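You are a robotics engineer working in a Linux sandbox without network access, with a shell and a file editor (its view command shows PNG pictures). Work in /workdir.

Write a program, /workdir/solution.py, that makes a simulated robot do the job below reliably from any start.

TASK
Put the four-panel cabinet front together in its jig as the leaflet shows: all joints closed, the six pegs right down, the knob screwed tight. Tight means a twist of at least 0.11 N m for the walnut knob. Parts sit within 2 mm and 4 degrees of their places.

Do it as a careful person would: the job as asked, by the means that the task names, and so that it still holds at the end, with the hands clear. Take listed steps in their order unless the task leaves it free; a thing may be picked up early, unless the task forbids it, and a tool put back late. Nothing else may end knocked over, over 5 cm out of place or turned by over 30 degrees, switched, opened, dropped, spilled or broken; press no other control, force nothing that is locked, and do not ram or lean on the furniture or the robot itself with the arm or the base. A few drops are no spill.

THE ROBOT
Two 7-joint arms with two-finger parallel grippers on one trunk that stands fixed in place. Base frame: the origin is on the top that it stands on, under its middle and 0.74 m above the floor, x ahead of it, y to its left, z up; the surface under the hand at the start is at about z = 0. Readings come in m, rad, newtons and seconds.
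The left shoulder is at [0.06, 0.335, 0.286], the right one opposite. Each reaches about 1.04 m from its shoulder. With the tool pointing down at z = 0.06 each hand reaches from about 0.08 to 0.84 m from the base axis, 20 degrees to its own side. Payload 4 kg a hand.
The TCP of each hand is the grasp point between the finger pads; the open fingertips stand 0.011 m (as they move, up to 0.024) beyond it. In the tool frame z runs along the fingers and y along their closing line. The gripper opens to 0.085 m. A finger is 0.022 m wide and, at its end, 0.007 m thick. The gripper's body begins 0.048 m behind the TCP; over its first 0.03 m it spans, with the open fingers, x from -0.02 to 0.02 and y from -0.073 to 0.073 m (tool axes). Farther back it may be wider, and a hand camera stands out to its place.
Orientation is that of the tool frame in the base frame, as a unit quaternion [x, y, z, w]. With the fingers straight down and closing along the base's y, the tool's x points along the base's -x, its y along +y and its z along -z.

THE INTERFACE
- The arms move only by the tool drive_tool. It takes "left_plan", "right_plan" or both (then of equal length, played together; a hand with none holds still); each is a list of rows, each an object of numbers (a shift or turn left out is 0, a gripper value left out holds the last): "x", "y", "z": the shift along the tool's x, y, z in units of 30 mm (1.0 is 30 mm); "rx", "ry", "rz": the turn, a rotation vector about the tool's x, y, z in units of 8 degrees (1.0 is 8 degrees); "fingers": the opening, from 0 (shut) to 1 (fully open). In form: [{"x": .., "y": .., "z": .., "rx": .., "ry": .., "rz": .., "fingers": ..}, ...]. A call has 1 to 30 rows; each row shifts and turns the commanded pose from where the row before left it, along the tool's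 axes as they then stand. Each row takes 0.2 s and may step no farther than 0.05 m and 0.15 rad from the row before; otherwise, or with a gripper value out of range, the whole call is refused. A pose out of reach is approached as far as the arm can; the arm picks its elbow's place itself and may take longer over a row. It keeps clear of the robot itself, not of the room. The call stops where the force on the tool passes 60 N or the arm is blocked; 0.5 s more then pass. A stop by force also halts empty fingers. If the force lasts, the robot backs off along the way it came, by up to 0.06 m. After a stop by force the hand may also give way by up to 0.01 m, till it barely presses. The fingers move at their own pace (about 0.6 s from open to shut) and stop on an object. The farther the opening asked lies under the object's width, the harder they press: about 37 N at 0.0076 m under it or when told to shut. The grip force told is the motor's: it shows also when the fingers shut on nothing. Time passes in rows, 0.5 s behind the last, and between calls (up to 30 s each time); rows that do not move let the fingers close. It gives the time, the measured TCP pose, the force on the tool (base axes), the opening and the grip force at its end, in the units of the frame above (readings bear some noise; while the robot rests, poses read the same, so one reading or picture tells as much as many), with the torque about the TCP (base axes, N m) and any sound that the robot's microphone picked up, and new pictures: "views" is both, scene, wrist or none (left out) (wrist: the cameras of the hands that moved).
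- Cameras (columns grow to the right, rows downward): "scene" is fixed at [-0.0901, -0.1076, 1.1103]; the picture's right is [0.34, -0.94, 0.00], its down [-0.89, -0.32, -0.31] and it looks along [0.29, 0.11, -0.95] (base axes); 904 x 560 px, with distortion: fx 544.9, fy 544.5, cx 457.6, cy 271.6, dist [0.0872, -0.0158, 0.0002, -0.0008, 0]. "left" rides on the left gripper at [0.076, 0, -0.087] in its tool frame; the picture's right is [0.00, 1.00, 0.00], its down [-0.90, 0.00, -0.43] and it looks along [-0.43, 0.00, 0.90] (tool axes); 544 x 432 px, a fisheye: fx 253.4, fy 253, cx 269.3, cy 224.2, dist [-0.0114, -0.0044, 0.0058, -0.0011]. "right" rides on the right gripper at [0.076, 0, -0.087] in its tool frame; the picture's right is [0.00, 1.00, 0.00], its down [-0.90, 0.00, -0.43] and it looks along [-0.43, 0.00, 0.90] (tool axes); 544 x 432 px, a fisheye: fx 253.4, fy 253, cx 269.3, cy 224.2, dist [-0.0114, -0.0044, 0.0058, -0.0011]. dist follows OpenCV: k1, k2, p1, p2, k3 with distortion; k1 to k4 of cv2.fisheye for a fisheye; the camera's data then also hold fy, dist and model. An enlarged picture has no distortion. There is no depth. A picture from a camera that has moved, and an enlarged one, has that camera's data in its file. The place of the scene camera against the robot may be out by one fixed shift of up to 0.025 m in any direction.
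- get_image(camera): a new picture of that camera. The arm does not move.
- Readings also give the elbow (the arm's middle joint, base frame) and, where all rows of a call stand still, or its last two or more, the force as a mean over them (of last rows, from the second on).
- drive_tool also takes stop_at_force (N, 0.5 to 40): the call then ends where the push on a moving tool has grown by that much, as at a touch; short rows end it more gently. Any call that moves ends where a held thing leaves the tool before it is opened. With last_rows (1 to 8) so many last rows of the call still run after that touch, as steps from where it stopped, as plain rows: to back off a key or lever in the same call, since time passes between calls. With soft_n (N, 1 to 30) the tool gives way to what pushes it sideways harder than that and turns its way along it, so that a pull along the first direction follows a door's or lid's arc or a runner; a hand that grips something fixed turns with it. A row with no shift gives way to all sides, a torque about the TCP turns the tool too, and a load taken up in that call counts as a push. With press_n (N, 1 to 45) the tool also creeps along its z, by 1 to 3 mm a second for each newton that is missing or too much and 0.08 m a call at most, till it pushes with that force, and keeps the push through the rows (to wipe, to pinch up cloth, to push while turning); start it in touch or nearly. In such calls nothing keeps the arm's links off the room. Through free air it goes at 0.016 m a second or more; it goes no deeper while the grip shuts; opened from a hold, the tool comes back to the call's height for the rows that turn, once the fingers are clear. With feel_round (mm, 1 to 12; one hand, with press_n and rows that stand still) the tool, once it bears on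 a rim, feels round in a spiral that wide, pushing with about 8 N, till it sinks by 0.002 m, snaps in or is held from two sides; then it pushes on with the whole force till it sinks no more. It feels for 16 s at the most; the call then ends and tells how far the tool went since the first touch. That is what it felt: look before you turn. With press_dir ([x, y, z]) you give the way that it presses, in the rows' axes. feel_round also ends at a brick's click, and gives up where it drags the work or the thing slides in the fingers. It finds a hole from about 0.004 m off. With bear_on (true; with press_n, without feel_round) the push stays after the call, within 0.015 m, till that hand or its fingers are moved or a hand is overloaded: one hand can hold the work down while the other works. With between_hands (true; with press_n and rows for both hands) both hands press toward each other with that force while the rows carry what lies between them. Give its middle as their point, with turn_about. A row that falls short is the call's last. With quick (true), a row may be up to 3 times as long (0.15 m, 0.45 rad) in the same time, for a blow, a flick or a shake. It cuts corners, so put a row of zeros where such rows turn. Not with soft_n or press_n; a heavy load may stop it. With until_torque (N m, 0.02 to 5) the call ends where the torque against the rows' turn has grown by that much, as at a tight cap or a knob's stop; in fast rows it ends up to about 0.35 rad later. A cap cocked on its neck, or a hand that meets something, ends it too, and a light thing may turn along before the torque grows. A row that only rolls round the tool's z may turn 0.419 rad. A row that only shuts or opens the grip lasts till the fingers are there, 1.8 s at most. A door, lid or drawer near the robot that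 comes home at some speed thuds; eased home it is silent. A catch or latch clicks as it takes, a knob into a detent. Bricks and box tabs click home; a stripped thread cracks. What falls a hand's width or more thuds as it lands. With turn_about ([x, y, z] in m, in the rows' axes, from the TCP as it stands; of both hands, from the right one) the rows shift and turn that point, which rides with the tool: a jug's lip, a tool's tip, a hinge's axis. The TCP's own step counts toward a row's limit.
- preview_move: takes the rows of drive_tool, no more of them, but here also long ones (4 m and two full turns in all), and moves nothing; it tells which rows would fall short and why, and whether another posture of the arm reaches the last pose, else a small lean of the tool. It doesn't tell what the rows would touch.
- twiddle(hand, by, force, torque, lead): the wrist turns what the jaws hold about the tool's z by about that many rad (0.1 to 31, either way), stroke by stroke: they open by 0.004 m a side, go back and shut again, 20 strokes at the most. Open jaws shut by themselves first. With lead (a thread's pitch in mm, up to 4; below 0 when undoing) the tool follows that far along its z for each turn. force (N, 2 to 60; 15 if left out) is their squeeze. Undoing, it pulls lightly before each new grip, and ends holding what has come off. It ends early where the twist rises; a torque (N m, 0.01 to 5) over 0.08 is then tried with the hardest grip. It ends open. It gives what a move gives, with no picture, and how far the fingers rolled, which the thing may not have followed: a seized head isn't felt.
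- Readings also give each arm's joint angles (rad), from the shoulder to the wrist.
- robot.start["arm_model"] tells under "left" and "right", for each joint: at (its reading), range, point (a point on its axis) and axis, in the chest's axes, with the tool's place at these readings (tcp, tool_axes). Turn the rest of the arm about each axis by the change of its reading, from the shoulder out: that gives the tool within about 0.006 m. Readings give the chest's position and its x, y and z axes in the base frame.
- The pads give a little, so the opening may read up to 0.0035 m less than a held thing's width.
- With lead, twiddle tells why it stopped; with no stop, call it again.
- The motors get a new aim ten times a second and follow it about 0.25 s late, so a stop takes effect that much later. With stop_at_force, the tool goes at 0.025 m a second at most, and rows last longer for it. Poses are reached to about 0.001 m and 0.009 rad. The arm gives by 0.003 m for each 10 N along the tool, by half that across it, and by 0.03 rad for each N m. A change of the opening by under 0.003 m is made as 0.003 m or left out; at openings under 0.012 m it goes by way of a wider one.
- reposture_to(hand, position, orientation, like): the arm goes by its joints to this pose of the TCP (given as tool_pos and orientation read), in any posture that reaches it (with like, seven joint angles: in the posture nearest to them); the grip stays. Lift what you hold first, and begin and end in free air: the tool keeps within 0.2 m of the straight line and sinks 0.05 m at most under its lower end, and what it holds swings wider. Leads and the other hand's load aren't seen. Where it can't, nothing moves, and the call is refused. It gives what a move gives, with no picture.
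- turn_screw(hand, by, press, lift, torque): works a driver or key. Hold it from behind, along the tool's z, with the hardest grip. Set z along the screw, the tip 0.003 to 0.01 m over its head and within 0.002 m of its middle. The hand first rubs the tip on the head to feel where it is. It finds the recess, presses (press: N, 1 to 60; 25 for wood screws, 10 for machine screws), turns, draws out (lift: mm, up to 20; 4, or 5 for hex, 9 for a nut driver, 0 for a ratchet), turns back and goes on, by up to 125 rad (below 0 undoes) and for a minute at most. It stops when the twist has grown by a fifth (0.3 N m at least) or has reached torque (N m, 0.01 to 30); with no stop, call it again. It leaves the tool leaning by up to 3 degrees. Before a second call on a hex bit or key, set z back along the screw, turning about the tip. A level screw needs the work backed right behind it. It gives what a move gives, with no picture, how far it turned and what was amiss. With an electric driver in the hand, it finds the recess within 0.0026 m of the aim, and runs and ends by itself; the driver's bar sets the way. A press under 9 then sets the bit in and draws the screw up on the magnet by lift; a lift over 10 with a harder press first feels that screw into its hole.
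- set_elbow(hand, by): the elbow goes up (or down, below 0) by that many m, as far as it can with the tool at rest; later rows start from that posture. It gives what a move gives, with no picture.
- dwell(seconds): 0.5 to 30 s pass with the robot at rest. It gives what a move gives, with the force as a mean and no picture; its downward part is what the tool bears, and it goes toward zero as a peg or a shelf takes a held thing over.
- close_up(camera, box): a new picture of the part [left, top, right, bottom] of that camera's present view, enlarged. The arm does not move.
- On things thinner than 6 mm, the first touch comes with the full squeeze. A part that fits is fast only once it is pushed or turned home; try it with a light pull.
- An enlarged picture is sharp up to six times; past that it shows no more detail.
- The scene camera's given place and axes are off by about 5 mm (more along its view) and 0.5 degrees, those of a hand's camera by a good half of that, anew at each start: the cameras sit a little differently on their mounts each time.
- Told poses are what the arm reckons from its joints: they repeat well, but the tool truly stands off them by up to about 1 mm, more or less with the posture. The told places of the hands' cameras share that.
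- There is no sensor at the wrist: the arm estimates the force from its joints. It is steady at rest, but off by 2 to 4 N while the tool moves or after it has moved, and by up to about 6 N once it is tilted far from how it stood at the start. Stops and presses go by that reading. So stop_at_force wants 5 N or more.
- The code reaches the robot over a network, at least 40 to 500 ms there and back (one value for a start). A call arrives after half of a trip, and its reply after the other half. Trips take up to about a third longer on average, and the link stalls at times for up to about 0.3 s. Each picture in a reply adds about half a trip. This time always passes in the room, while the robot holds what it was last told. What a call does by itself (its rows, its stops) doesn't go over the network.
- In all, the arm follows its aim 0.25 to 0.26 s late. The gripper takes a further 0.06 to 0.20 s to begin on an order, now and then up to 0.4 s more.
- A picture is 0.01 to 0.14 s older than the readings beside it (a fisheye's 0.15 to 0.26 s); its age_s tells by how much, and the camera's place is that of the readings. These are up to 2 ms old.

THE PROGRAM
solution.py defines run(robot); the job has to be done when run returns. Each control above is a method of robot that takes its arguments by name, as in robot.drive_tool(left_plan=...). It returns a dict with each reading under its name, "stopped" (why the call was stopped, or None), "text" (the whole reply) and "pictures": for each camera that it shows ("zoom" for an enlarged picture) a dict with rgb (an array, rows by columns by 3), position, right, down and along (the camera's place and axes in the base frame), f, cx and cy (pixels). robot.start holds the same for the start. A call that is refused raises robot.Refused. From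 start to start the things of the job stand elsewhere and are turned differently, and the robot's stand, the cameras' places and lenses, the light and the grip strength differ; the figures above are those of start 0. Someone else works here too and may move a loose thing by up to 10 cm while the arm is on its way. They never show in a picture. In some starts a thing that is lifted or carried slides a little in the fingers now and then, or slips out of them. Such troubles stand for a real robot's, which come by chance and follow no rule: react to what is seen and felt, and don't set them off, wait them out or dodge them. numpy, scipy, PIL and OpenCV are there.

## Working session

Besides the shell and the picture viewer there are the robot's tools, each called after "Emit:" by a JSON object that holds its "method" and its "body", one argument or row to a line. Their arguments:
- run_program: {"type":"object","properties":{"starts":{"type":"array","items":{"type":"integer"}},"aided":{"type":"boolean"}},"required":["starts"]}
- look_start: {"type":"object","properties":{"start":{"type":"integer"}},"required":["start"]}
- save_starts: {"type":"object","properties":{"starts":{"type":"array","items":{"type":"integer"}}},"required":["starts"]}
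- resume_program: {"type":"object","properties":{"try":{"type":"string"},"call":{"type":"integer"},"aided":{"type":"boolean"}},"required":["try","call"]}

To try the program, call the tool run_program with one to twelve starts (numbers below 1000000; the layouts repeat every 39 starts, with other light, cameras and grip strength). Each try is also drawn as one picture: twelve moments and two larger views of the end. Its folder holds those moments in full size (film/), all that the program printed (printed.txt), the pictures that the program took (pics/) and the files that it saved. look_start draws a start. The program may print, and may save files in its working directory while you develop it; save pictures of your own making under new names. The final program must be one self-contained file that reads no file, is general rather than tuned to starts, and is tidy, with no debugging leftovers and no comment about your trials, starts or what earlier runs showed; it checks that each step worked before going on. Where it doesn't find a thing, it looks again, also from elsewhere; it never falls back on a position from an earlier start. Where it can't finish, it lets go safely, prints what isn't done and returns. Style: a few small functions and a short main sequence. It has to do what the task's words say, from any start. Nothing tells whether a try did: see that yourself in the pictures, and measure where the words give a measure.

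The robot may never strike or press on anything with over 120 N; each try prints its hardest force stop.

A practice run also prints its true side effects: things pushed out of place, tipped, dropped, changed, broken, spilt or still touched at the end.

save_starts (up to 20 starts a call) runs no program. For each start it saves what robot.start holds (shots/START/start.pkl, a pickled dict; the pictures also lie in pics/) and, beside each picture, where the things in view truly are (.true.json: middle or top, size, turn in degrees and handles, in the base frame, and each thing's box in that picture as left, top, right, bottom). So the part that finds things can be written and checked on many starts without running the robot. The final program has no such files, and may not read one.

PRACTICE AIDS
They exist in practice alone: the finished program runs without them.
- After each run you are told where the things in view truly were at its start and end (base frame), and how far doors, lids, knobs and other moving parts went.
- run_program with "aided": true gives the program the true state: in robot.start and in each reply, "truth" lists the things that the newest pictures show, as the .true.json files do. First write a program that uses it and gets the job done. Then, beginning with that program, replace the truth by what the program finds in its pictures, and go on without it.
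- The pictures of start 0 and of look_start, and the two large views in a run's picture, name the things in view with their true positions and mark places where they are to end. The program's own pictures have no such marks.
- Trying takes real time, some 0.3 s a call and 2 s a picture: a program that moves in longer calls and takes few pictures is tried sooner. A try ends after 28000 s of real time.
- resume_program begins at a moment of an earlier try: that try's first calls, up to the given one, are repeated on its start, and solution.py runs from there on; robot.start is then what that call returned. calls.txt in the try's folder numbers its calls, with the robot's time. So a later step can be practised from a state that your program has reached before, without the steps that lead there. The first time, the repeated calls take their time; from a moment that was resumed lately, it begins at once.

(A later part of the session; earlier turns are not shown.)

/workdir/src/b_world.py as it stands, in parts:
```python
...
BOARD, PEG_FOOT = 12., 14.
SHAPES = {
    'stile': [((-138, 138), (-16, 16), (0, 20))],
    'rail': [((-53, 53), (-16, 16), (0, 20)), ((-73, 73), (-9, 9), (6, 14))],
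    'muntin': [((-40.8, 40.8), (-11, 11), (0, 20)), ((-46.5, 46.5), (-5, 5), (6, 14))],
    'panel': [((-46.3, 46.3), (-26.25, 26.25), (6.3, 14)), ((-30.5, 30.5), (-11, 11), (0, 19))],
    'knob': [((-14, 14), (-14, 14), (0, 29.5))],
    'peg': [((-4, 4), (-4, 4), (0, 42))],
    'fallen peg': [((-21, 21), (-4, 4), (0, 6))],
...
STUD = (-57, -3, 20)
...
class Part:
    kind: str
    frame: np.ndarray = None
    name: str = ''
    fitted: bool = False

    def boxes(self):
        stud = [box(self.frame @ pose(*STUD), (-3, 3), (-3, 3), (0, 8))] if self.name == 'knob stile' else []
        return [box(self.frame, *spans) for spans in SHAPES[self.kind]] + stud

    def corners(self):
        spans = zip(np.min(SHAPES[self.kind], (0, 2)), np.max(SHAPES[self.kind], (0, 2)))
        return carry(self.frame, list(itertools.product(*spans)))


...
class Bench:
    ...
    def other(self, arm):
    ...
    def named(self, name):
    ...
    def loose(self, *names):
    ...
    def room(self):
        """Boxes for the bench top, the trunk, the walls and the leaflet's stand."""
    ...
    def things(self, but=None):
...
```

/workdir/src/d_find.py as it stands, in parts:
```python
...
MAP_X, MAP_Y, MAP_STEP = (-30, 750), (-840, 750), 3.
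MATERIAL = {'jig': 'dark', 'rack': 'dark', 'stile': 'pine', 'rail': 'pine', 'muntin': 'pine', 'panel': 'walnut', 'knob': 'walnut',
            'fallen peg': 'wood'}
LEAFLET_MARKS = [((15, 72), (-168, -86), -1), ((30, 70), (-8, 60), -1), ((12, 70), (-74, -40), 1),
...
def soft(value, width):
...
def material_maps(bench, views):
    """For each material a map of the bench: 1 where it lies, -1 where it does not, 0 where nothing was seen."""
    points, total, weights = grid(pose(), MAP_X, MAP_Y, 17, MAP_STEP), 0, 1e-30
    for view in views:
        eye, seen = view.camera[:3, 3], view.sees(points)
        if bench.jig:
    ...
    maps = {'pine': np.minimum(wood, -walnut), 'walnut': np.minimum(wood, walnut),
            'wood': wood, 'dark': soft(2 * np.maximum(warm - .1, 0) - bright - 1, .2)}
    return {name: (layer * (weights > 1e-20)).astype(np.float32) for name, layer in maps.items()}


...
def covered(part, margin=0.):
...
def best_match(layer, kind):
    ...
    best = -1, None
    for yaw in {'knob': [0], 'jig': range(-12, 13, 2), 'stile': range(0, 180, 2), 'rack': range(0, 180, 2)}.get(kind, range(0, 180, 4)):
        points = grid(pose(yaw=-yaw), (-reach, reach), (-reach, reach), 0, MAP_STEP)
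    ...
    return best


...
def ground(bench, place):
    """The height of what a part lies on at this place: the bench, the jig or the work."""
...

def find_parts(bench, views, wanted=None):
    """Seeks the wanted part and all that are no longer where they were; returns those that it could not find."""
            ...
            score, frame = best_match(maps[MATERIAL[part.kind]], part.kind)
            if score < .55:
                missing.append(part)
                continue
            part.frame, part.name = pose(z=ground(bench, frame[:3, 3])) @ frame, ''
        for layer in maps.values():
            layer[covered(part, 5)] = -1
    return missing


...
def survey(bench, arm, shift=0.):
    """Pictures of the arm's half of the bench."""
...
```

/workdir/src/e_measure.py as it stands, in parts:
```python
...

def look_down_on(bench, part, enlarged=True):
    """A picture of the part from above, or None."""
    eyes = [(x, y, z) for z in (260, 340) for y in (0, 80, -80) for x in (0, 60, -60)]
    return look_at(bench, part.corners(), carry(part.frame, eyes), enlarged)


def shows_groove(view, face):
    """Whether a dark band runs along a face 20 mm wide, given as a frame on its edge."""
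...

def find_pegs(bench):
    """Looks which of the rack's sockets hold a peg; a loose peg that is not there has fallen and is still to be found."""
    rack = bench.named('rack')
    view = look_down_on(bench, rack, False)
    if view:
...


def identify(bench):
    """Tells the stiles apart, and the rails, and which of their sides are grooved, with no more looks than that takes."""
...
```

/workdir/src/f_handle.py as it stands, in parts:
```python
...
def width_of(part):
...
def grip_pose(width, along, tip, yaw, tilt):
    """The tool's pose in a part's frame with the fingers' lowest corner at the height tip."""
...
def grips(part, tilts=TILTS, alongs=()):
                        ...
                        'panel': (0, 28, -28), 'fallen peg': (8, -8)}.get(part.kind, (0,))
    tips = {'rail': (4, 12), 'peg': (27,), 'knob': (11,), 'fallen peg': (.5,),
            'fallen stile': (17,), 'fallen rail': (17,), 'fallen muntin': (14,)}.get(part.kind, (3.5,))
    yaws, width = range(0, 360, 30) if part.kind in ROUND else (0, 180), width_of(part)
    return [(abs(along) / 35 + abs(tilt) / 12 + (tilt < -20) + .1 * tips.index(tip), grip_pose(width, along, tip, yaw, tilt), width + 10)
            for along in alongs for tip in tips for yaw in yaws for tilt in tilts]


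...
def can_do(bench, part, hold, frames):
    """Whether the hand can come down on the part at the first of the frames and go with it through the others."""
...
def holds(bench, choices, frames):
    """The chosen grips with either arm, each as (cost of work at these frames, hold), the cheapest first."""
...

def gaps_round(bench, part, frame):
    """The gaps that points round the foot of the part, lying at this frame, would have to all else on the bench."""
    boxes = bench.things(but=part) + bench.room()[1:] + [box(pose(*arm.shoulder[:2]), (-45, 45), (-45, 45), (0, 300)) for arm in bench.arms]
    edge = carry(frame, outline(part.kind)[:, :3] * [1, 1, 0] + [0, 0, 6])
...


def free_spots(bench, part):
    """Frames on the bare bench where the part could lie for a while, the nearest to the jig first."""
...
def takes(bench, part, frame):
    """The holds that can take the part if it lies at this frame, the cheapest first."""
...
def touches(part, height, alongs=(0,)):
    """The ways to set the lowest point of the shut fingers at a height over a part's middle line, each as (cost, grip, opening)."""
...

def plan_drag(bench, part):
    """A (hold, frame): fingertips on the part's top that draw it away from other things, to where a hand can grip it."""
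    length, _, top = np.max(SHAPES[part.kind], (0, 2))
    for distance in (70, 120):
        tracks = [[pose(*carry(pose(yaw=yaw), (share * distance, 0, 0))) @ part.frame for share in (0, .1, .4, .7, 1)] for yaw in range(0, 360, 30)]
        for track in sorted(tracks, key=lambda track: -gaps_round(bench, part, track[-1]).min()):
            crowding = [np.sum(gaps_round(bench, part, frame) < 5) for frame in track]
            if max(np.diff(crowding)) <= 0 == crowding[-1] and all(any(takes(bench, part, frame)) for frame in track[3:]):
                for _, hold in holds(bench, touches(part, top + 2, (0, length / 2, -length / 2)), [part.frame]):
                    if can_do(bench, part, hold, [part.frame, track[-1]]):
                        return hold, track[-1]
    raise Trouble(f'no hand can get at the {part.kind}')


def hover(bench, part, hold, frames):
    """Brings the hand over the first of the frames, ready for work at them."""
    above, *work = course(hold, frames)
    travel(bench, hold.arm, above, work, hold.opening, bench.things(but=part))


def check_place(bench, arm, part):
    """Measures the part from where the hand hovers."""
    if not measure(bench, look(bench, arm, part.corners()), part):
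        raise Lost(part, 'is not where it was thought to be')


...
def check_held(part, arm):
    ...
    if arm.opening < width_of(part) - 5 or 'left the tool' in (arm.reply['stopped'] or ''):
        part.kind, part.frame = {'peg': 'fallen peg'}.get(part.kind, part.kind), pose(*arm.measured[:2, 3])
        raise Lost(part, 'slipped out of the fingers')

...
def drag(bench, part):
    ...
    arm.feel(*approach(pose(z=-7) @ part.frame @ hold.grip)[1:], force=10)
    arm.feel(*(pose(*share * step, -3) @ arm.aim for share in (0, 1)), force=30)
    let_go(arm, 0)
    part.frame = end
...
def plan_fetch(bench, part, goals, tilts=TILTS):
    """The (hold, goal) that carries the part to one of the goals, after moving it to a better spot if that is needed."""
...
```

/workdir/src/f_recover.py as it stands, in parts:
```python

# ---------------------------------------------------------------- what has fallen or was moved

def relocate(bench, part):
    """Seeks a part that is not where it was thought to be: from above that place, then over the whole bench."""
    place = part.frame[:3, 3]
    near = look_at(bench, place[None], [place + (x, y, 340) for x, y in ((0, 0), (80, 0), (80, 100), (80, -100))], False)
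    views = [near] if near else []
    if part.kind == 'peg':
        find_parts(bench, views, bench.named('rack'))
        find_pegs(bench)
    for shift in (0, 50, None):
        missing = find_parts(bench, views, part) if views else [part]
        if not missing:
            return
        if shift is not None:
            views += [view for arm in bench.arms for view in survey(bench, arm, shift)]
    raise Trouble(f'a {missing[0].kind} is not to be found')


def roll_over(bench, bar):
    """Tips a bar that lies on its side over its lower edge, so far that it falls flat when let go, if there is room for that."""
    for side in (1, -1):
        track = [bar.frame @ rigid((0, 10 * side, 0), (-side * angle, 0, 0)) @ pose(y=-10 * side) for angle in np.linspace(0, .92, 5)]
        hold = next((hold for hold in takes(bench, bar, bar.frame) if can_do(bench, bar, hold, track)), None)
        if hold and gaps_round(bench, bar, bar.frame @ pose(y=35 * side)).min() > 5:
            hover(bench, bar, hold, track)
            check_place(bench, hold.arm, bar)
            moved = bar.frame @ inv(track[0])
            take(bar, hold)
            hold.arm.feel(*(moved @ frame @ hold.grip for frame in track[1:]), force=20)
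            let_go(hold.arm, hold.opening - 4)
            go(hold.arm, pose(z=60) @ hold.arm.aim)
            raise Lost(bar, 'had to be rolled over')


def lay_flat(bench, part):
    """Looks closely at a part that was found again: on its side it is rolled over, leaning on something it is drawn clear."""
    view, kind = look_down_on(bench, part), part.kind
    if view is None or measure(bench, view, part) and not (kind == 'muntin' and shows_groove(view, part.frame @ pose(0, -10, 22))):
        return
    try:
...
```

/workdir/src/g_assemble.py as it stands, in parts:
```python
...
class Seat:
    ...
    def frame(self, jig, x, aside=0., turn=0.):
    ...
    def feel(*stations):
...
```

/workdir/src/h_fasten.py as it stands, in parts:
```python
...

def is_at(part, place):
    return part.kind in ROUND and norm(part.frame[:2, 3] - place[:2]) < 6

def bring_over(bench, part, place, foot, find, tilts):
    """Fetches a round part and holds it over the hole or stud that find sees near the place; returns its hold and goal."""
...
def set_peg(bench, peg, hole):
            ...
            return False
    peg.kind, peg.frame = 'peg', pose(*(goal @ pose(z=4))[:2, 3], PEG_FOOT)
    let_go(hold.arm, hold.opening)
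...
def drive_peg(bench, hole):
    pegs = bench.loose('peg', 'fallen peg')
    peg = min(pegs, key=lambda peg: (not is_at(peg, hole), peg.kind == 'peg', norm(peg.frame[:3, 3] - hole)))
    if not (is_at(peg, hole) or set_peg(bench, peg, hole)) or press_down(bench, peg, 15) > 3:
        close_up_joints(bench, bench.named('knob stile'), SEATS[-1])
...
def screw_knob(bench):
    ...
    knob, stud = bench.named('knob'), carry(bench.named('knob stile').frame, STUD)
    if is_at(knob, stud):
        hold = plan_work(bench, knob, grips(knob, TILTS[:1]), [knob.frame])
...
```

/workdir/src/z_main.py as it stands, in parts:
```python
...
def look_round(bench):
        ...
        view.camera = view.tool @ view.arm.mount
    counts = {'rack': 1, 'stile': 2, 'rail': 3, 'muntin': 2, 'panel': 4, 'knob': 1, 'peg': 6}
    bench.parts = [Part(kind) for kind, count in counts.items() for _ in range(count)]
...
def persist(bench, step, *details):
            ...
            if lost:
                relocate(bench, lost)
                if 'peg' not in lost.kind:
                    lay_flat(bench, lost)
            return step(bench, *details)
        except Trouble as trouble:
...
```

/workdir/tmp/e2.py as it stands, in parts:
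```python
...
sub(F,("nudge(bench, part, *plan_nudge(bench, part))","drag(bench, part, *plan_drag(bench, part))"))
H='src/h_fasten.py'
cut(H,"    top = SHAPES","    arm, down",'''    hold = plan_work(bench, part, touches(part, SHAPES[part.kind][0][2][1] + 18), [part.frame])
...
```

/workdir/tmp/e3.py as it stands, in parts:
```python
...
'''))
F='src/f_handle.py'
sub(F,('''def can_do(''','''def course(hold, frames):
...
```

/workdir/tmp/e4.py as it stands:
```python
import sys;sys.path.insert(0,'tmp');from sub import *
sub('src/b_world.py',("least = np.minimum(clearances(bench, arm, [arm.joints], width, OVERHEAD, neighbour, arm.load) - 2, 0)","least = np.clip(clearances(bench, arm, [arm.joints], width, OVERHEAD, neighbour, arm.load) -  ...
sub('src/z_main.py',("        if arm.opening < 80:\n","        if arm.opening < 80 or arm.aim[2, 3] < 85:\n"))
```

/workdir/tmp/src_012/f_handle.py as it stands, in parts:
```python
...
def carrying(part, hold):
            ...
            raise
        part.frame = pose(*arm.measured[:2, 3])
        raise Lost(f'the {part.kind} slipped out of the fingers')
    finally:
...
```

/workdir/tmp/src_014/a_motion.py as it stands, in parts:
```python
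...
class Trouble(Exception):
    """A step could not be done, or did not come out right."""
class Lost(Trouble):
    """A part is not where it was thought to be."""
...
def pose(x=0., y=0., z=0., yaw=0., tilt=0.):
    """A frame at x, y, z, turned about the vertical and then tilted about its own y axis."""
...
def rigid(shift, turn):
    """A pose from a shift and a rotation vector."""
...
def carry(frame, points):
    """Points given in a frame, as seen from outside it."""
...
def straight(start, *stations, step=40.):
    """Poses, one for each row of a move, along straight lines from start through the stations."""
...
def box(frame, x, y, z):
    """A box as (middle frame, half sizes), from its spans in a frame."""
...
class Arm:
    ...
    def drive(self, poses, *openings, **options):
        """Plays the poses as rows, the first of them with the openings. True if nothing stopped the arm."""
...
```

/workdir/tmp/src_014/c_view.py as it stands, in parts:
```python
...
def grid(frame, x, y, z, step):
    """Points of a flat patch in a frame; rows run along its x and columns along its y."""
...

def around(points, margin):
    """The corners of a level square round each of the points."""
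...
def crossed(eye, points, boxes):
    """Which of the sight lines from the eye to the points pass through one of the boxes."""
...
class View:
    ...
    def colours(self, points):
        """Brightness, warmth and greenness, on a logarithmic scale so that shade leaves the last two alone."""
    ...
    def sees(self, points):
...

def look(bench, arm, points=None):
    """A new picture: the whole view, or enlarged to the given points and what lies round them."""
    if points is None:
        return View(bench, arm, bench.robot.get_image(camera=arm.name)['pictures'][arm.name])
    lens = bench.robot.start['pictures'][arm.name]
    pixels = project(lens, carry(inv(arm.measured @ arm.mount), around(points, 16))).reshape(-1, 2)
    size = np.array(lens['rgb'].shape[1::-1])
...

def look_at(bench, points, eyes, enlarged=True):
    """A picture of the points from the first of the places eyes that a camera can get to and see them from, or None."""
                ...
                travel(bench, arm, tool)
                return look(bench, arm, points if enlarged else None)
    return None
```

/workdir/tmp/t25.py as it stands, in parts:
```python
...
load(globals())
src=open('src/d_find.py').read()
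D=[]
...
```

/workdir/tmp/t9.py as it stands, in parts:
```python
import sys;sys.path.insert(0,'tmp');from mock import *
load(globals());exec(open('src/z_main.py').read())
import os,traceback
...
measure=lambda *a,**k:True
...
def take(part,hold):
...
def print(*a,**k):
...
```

View /workdir/tmp/o.png

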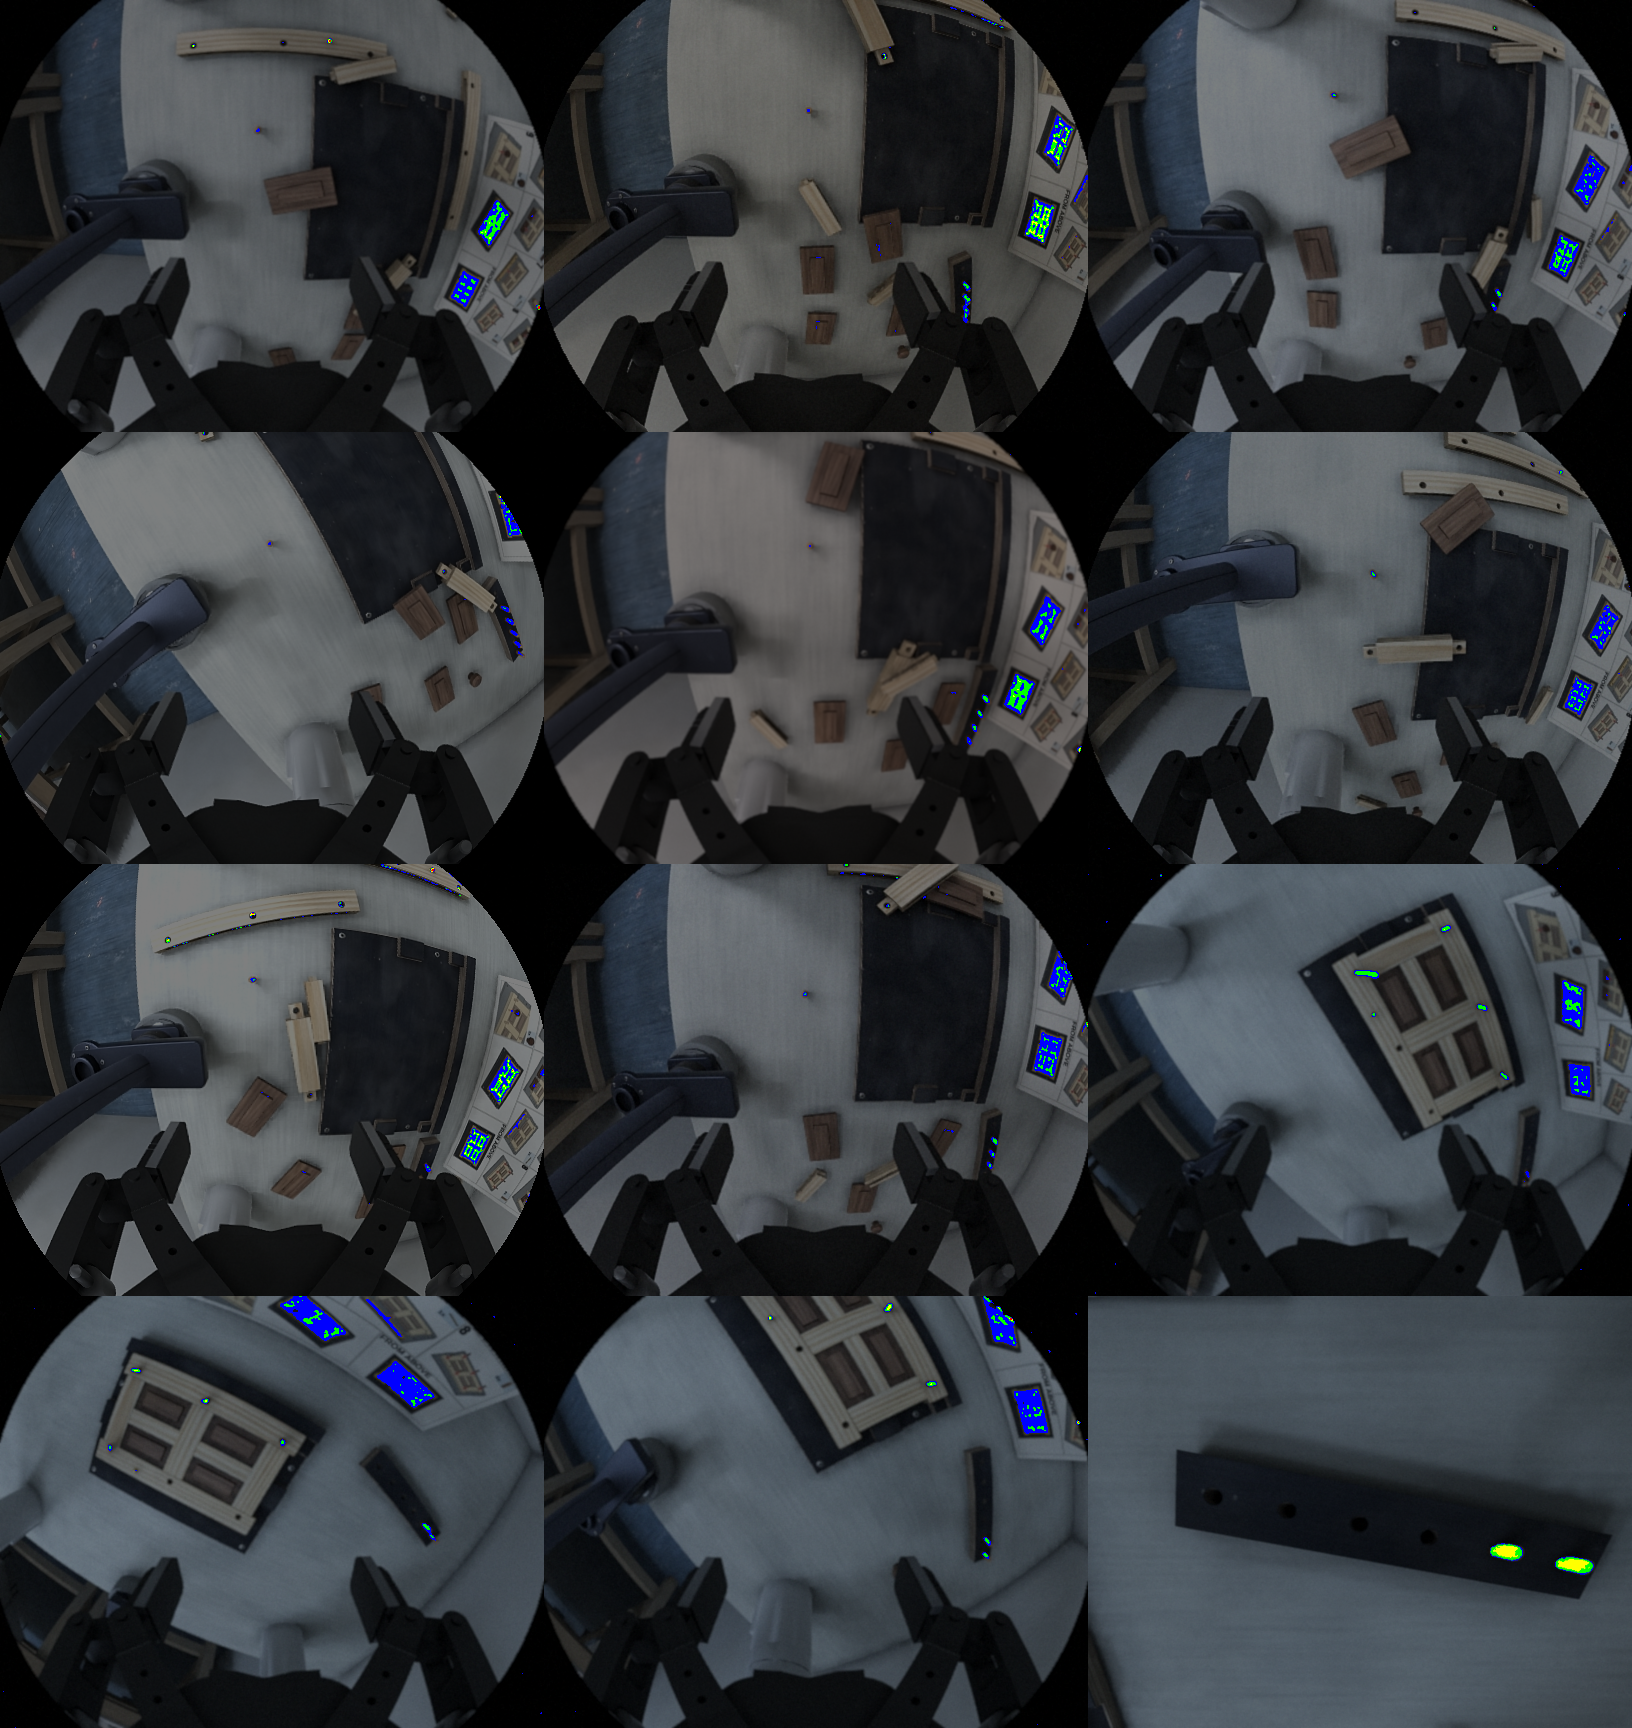

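```bash
cd /workdir; cp -r src tmp/src_015; cat > tmp/e1.py <<'E'
import sys;sys.path.insert(0,'tmp');from sub import *
sub('src/b_world.py',
("    'peg': [((-4, 4)", "    'fallen knob': [((0, 14), (-14, 14), (0, 28)), ((-15, 0), (-8.5, 8.5), (0, 22))],\n    'peg': [((-4, 4)"),
("    fitted: bool = False\n", "    fitted: bool = False\n    just_found: bool = False\n"))
sub('src/c_view.py',
('''def look(bench, arm, points=None):
    """A new picture: the whole view, or enlarged to the given points and what lies round them."""
    if points is None:''','''def look(bench, arm, points=None, margin=16.):
    """A new picture: enlarged to the points and a margin round them, or without either the whole view."""
    if points is None or margin is None:'''),
("around(points, 16)","around(points, margin)"),
("def look_at(bench, points, eyes, enlarged=True):","def look_at(bench, points, eyes, margin=16.):"),
("look(bench, arm, points if enlarged else None)","look(bench, arm, points, margin)"))
sub('src/d_find.py',
("""'knob': 'walnut',
            'fallen peg': 'wood'}""","""'knob': 'walnut',
            'fallen knob': 'walnut'}"""),
("""            'wood': wood, 'dark': soft(2 * np.maximum(warm - .1, 0) - bright - 1, .2)}""",
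 """            'dark': soft(2 * np.maximum(warm - .1, 0) - np.minimum(warm, 0) - bright - 1, .2)}"""),
("""    for yaw in {'knob': [0], 'jig': range(-12, 13, 2), 'stile': range(0, 180, 2), 'rack': range(0, 180, 2)}.get(kind, range(0, 180, 4)):""",
 """    yaws = {'knob': [0], 'fallen knob': range(0, 360, 10), 'jig': range(-12, 13, 2), 'stile': range(0, 180, 2), 'rack': range(0, 180, 2)}
    for yaw in yaws.get(kind, range(0, 180, 4)):"""),
("def find_parts(bench, views, wanted=None):","def find_parts(bench, views, wanted=None, least=.55):"),
("            if score < .55:\n                missing","            if score < (least if part is wanted else .55):\n                missing"),
("""        for layer in maps.values():
            layer[covered(part, 5)] = -1
""","""        for material in MATERIAL[part.kind], 'dark':
            maps[material][covered(part, 5)] = -.5 if part.fitted else -1
"""))
sub('src/e_measure.py',
('''def look_down_on(bench, part, enlarged=True):''','''def look_down_on(bench, part, margin=16.):'''),
("carry(part.frame, eyes), enlarged)","carry(part.frame, eyes), margin)"))
cut('src/e_measure.py','def find_pegs(bench):','def identify(','''def orange_patch(bench, peg, reach):
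    """The points of the largest orange patch, other pegs and the stud aside, round the peg's frame, and where they are seen from."""
    view, points = look_down_on(bench, peg, reach), grid(peg.frame, (-reach, reach), (-reach, reach), 4, 1.)
    if view is None:
        return [], None
    known = [part.frame @ pose(*STUD) if part.name == 'knob stile' else part.frame
             for part in bench.parts if part is not peg and (part.kind == 'peg' or part.name == 'knob stile')]
    eye, hiding = view.camera[:3, 3], bench.room()[1:] + [box(frame, (-8, 8), (-8, 8), (0, 46)) for frame in known]
    orange = cv2.GaussianBlur(view.colours(points)[1], (0, 0), 1) > view.arm.tint + .5
    _, labels = cv2.connectedComponents((orange & view.sees(points) & ~crossed(eye, points, hiding)).astype(np.uint8))
    return points[labels == 1 + np.argmax(np.bincount(labels.ravel(), minlength=2)[1:])], eye


def find_stray_peg(bench, peg):
    """Goes over the bench, from the peg's last place outwards, and looks closely at what is orange: does it lie or stand?"""
    last, tiles = peg.frame[:3, 3], grid(bench.jig.frame, (-130, 130), (-520, 520), 0, 260).reshape(-1, 3)
    for place in [last, *sorted(tiles, key=lambda tile: norm(tile - last))]:
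        for reach in (150, 45):
            peg.kind, peg.frame = 'peg', pose(*place[:2], ground(bench, place))
            patch, eye = orange_patch(bench, peg, reach)
            print('PATCH', reach, len(patch))  # dev
            if len(patch) < 25:
                break
            place = patch.mean(0)
        else:
            middle, (length, width), yaw = cv2.minAreaRect(patch[:, :2].astype(np.float32))
            print('RECT', middle, length, width, yaw)  # dev
            if max(length, width) > 33:
                peg.kind = 'fallen peg'
            else:
                middle += (eye[:2] - middle) * 17 / (eye[2] - place[2])
            peg.frame, peg.just_found = pose(*middle, ground(bench, place), yaw + 90 * (width > length)), True
            return
    raise Trouble('a peg is not to be found')


def find_pegs(bench):
    """Looks which of the rack's sockets hold a peg, and seeks the loose pegs that are not there."""
    rack = bench.named('rack')
    view = look_down_on(bench, rack, None)
    if view:
        find_parts(bench, [view], rack)
        view = look(bench, view.arm, carry(rack.frame, [(-100, 0, 50), (100, 0, 50)]))
    sockets = [Part('peg', rack.frame @ pose(x, 0, 8)) for x in np.arange(-87.5, 88, 35)]
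    standing = [peg.frame for peg in sockets if view is None or measure(bench, view, peg)]
    for peg in sorted(bench.loose('peg', 'fallen peg'), key=lambda peg: norm(peg.frame[:3, 3] - rack.frame[:3, 3])):
        peg.name = ''
        if standing:
            peg.kind, peg.frame = 'peg', standing.pop()
        else:
            find_stray_peg(bench, peg)


''')
sub('src/f_handle.py',
("'fallen peg': (.5,),","'fallen peg': (.5,), 'fallen knob': (.5,),"),
("""    return [(abs(along) / 35 + abs(tilt) / 12 + (tilt < -20) + .1 * tips.index(tip), grip_pose(width, along, tip, yaw, tilt), width + 10)
            for along in alongs for tip in tips for yaw in yaws for tilt in tilts]""",
"""    return [(abs(along) / 35 + abs(tilt) / 12 + (tilt < -20) + .1 * tips.index(tip) - play / 10, grip_pose(width, along, tip, yaw, tilt), width + play)
            for along in alongs for tip in tips for yaw in yaws for tilt in tilts for play in (10, 22)[:1 + part.just_found]]"""),
('''    """Measures the part from where the hand hovers."""
    if not measure(bench, look(bench, arm, part.corners()), part):
''','''    """Measures the part from where the hand hovers; one that was just found may lean, and is left to the fingers to confirm."""
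    confirmed, part.just_found = measure(bench, look(bench, arm, part.corners()), part) or part.just_found, False
    if not confirmed:
'''),
("""        part.kind, part.frame = {'peg': 'fallen peg'}.get(part.kind, part.kind), pose(*arm.measured[:2, 3])
""","""        part.frame = pose(*arm.measured[:2, 3])
"""),
("""    arm.feel(*(pose(*share * step, -3) @ arm.aim for share in (0, 1)), force=30)
""","""    arm.drive(straight(arm.aim, pose(*step) @ arm.aim, step=6), press_n=12, press_dir=(-arm.aim[2, :3]).tolist())
    arm.aim = arm.measured
"""),
("""def gaps_round(bench, part, frame):
    \"\"\"The gaps that points round the foot of the part, lying at this frame, would have to all else on the bench.\"\"\"
    boxes = bench.things(but=part) + bench.room()[1:]""","""def gaps_round(bench, part, frame, boxes=()):
    \"\"\"The gaps that points round the foot of the part, lying at this frame, would have to the room and the boxes, or all else.\"\"\"
    boxes = (boxes or bench.things(but=part)) + bench.room()[1:]"""))
cut('src/f_handle.py','def plan_drag(','def hover(','''def plan_drag(bench, part):
    """A (hold, frame): fingertips on the part's top that draw it to where a hand can grip it, past nothing that has to stay put."""
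    def crowding(track, boxes=()):
        return [np.sum(gaps_round(bench, part, frame, boxes) < 5) for frame in track]

    length, _, top = np.max(SHAPES[part.kind], (0, 2))
    firm = [b for other in [bench.jig] + bench.parts if other.fitted or other.kind in ('jig', 'rack') for b in other.boxes()]
    tracks = [[pose(*carry(pose(yaw=yaw), (share * distance, 0, 0))) @ part.frame for share in (0, .1, .4, .7, 1)]
              for distance in (70, 120) for yaw in range(0, 360, 30)]
    tracks = [track for track in tracks if max(np.diff(crowding(track, firm))) <= 0]
    for track in sorted(tracks, key=lambda track: sum(crowding(track)) - min(gaps_round(bench, part, track[-1]).min(), 40)):
        if all(any(takes(bench, part, frame)) for frame in track[3:]):
            for _, hold in holds(bench, touches(part, top + 2, (0, length / 2, -length / 2)), [part.frame]):
                if can_do(bench, part, hold, [part.frame, track[-1]]):
                    return hold, track[-1]
    raise Trouble(f'no hand can get at the {part.kind}')


''')
open('src/f_recover.py','w').write('''

# ---------------------------------------------------------------- what has fallen or was moved

def relocate(bench, part):
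    """Seeks a part that is not where it was thought to be: from above that place, then over the whole bench, at last half hidden."""
    place = part.frame[:3, 3]
    near = look_at(bench, place[None], [place + (x, y, 340) for x, y in ((0, 0), (80, 0), (80, 100), (80, -100))], None)
    views = [near] if near else []
    for least, shift in (.55, 0), (.55, 50), (.35, None):
        if views and part not in find_parts(bench, views, part, least):
            return
        if shift is not None:
            views += [view for arm in bench.arms for view in survey(bench, arm, shift)]
    raise Trouble(f'a {part.kind} is not to be found')


def lies_right(bench, view, part):
    """Whether the picture shows the part's outline, and neither a muntin's groove nor the knob's screw hole on top."""
    if not measure(bench, view, part):
        return False
    if part.kind == 'knob':
        middle, top = (np.median(view.colours(grid(part.frame, (-r, r), (-r, r), 29, .5))[0]) for r in (1.5, 6))
        print('KNOBTOP', middle - top)  # dev
        return middle > top - .3
    return not (part.kind == 'muntin' and shows_groove(view, part.frame @ pose(0, -10, 22)))


def roll_over(bench, view, bar):
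    """Tips a bar that lies on its side over its lower edge, so far that it falls flat as the fingers draw back."""
    if not measure(bench, view, bar):
        return
    for side in (1, -1):
        track = [bar.frame @ rigid((0, 10 * side, 0), (-side * angle, 0, 0)) @ pose(y=-10 * side) for angle in np.linspace(0, .92, 5)]
        hold = next((hold for hold in takes(bench, bar, bar.frame) if can_do(bench, bar, hold, track)), None)
        if hold and gaps_round(bench, bar, bar.frame @ pose(y=35 * side)).min() > 5:
            hover(bench, bar, hold, track)
            check_place(bench, hold.arm, bar)
            arm, moved = hold.arm, bar.frame @ inv(track[0])
            take(bar, hold)
            arm.feel(*(moved @ frame @ hold.grip for frame in track[1:]), force=20)
            back = arm.aim @ pose(z=-40)
            arm.drive([arm.aim] * 2 + straight(arm.aim, back, pose(z=110) @ back, step=20), width_of(bar) + 6)
            raise Lost(bar, 'had to be rolled over')
    shift(bench, bar, *plan_fetch(bench, bar, list(itertools.islice(free_spots(bench, bar), 24))))
    raise Lost(bar, 'had to be moved to where it can be rolled over')


def turn_up(bench, view, knob):
    """Gives a knob that lies on its side or on its head a quarter turn, and sets it down on a free spot."""
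    find_parts(bench, [look(bench, view.arm)], knob)
    goals = [spot @ pose(0, 0, 15, 0, -90) @ pose(z=-15) for spot in itertools.islice(free_spots(bench, knob), 40)]
    shift(bench, knob, *plan_fetch(bench, knob, goals, (45, -45)))
    raise Lost(knob, 'had to be turned up')


def recover(bench, part):
    """Finds a lost part again and, if it has fallen over, sets it right."""
    if 'peg' in part.kind:
        return find_pegs(bench)
    relocate(bench, part)
    view, kind, part.just_found = look_down_on(bench, part), part.kind, True
    if view is None or lies_right(bench, view, part):
        return
    find_parts(bench, [look(bench, view.arm)], part)
    if 'fallen ' + kind in SHAPES and not on_stud(bench, part):
        part.kind = 'fallen ' + kind
        try:
            (turn_up if kind == 'knob' else roll_over)(bench, view, part)
        finally:
            part.kind = kind
''')
cut('src/h_fasten.py','def is_at(','def bring_over(','''def on_stud(bench, part):
    return part.kind == 'knob' and norm((part.frame[:3, 3] - carry(bench.named('knob stile').frame, STUD))[:2]) < 6


''')
sub('src/h_fasten.py',
("    peg.kind, peg.frame = 'peg', pose(*(goal @ pose(z=4))[:2, 3], PEG_FOOT)","    peg.kind, peg.name, peg.frame = 'peg', 'set peg', pose(*(goal @ pose(z=4))[:2, 3], PEG_FOOT)"),
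("""    peg = min(pegs, key=lambda peg: (not is_at(peg, hole), peg.kind == 'peg', norm(peg.frame[:3, 3] - hole)))
    if not (is_at(peg, hole) or set_peg""","""    peg = min(pegs, key=lambda peg: (not peg.name, not peg.just_found, norm(peg.frame[:3, 3] - hole)))
    if not (peg.name or set_peg"""),
("    if is_at(knob, stud):","    if on_stud(bench, knob):\n        knob.frame = pose(*stud)"))
sub('src/z_main.py',
("""{'rack': 1, 'stile': 2, 'rail': 3, 'muntin': 2, 'panel': 4, 'knob': 1, 'peg': 6}""","""{'stile': 2, 'rail': 3, 'muntin': 2, 'panel': 4, 'rack': 1, 'knob': 1}"""),
("""    find_pegs(bench)
    if bench.loose('fallen peg'):
        raise Trouble('not all pegs are to be seen in the rack')
""","""    bench.parts += [Part('peg', bench.named('rack').frame) for _ in range(6)]
    find_pegs(bench)
"""),
("""                relocate(bench, lost)
                if 'peg' not in lost.kind:
                    lay_flat(bench, lost)
""","""                recover(bench, lost)
"""))
E
python3 tmp/e1.py; cat tmp/t9.py; ls tmp/t*.py | tr '\n' ' '; cat tmp/t25.py
```

```text
import sys;sys.path.insert(0,'tmp');from mock import *
load(globals());exec(open('src/z_main.py').read())
import os,traceback
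VERB=0
J=pickle.load(open('tmp/jigs.pkl','rb'))
measure=lambda *a,**k:True
look=lambda *a,**k:1
find_hole=lambda v,p,*a:p
find_stud=lambda v,p:(p,1)
short_of_home=lambda b,a,p,s:setattr(p,'frame',s.frame(b.jig.frame,s.home)) or 0
def progress(b,p,s,f=progress): return f(b,p,s) if f(b,p,s) is not None else (s.home if p.kind=='rail' and abs((inv(b.jig.frame)@p.frame)[:2,3]-(51,s.y)).max()<2 else None)
def take(part,hold):
    come_down(part,hold);hold.arm.set_fingers(width_of(part))
_print=print
def print(*a,**k):
    if not isinstance(a[0],str) or a[0] not in('PUSH','LANE','SLID','FOUND','PEG height','TOP','KNOB height','LOWERED','BAND'): _print(*a,**k)
_pd=plan_detour;ND=[]
def plan_detour(b,p,*a):
    ND.append(p.kind);return _pd(b,p,*a)
_press=press_down
def press_down(b,p,f):
    try: _press(b,p,f)
    except Lost: pass
    return 0
def tw(s,**k): s.clock+=190;return dict(s.reply(),stopped='rose to the torque')
Mock.twiddle=tw
def persist(b,step,*a):
    try: return step(b,*a)
    except Lost as e:
        if 'drawn' not in str(e): raise
        print('  nudged to',e.part.frame[:2,3]);return step(b,*a)
def setup(s):
    robot=Mock(s,globals());bench=Bench(robot,[Arm(robot,n) for n in('left','right')])
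    bench.jig=Part('jig',J[s]);bench.leaflet=J[s,'L']
    for a in bench.arms:a.jig=J[s]
    if os.path.exists(f'tmp/lay/{s}.pkl'):
        st=pickle.load(open(f'tmp/lay/{s}.pkl','rb'));bench.parts=[Part(**p) for p in st['parts']];bench.leaflet=st['leaflet'];return robot,bench
    T=true_parts(s,globals())
    for p in T: p.name={'double-grooved rail':'middle rail'}.get(p.name,p.name) if p.kind in('stile','rail') else ''
    for p in T:
        if p.kind=='stile': p.frame=p.frame@pose(yaw=180)
    P=np.array([p.frame[:3,3] for p in T if p.kind=='peg']);u=np.linalg.svd(P-P.mean(0))[2][0];u*=np.sign(u[1]);t=P@u;a=P[np.argmax(t)]
    rack=Part('rack',pose(*(a-87.5*u)[:2],0,np.degrees(np.arctan2(u[1],u[0]))))
    bench.parts=[p for p in T if p.kind!='peg']+[rack]+[Part('peg',rack.frame@pose(x,0,8)) for x in np.arange(-87.5,88,35)]
    k=Part('knob',pose());bench.parts.append(k);k.frame=next(f for f in free_spots(bench,k) if f[1,3]<J[s][1,3]-350 and f[0,3]>330)
    return robot,bench
if __name__=='__main__':
  for s in map(int,sys.argv[1:]) if sys.argv[1:] else range(39):
    t=time.time();robot,bench=setup(s);ND.clear()
    try:
        park(bench,bench.arms[0]);park(bench,bench.arms[1])
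        for p in bench.parts:
            if p.kind=='stile': f=p.frame;look=lambda *a,**k:View.__new__(View);View.colours=lambda s,p:np.zeros((3,1));stile_marks(bench,p);p.frame=f
        assemble(bench)
    except Trouble as e: print('   FAIL',e,[f.name for f in traceback.extract_tb(e.__traceback__)],sum(p.fitted for p in bench.parts))
    print(s,J[s][:2,3].round(),'clock',round(robot.clock),'calls',robot.calls,'rep',robot.rep,round(robot.reptime),'detours',ND,'cpu',round(time.time()-t,1),flush=True)
tmp/t1.py tmp/t10.py tmp/t11.py tmp/t12.py tmp/t13.py tmp/t14.py tmp/t15.py tmp/t16.py tmp/t17.py tmp/t18.py tmp/t19.py tmp/t2.py tmp/t20.py tmp/t21.py tmp/t22.py tmp/t23.py tmp/t24.py tmp/t25.py tmp/t26.py tmp/t27.py tmp/t3.py tmp/t4.py tmp/t5.py tmp/t6.py tmp/t7.py tmp/t8.py tmp/t9.py tmp/truth.py import sys,types,inspect;sys.path.insert(0,'tmp');from mock import *
load(globals())
src=open('src/d_find.py').read()
D=[]
for d in sorted(glob.glob('runs/01[345]_start*')):
    V=read_views(d[5:],globals());S=[v for v in V if 'survey' in v.tag and 'look_round' in v.tag][:6]
    last=next((v for v in V if v.parts and v.parts[0][2] is not None),None)
    D.append((d,V[:2],S,last))
for expr in sys.argv[1:]:
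    exec(src.replace('2 * np.maximum(warm - .1, 0) - bright - 1',expr),globals())
    js=[];rs=[];r2=[];e0=[];e1=[];j1=[]
    for d,V,S,last in D:
        sc,f=best_match(material_maps(Bench(None,[]),V)['dark'],'jig');js.append(sc)
        if last:
            e0.append(norm((f-last.jig)[:2,3]));b=bench_of(last,globals())
            sc,f=best_match(material_maps(b,S[:3])['dark'],'jig');e1.append(norm((f-last.jig)[:2,3]));j1.append(sc)
            m=material_maps(b,S)['dark'];m[covered(b.jig,5)]=-1
            for p in b.parts:
                if p.kind in('stile','rail','muntin','panel'): m[covered(p,5)]=-1
            sc,f=best_match(m,'rack');rs.append(sc)
            if norm((f-b.parts[0].frame)[:2,3])>7: print('  rack off',d,(f-b.parts[0].frame)[:2,3])
            m[covered(Part('rack',f),5)]=-1;r2.append(best_match(m,'rack')[0])
    print(expr,'\n jig',np.sort(js)[:3],np.sort(e0)[-3:],'again',np.sort(j1)[:3],np.sort(e1)[-3:],'rack',np.sort(rs)[:4],'second',np.sort(r2)[-4:],flush=True)
```

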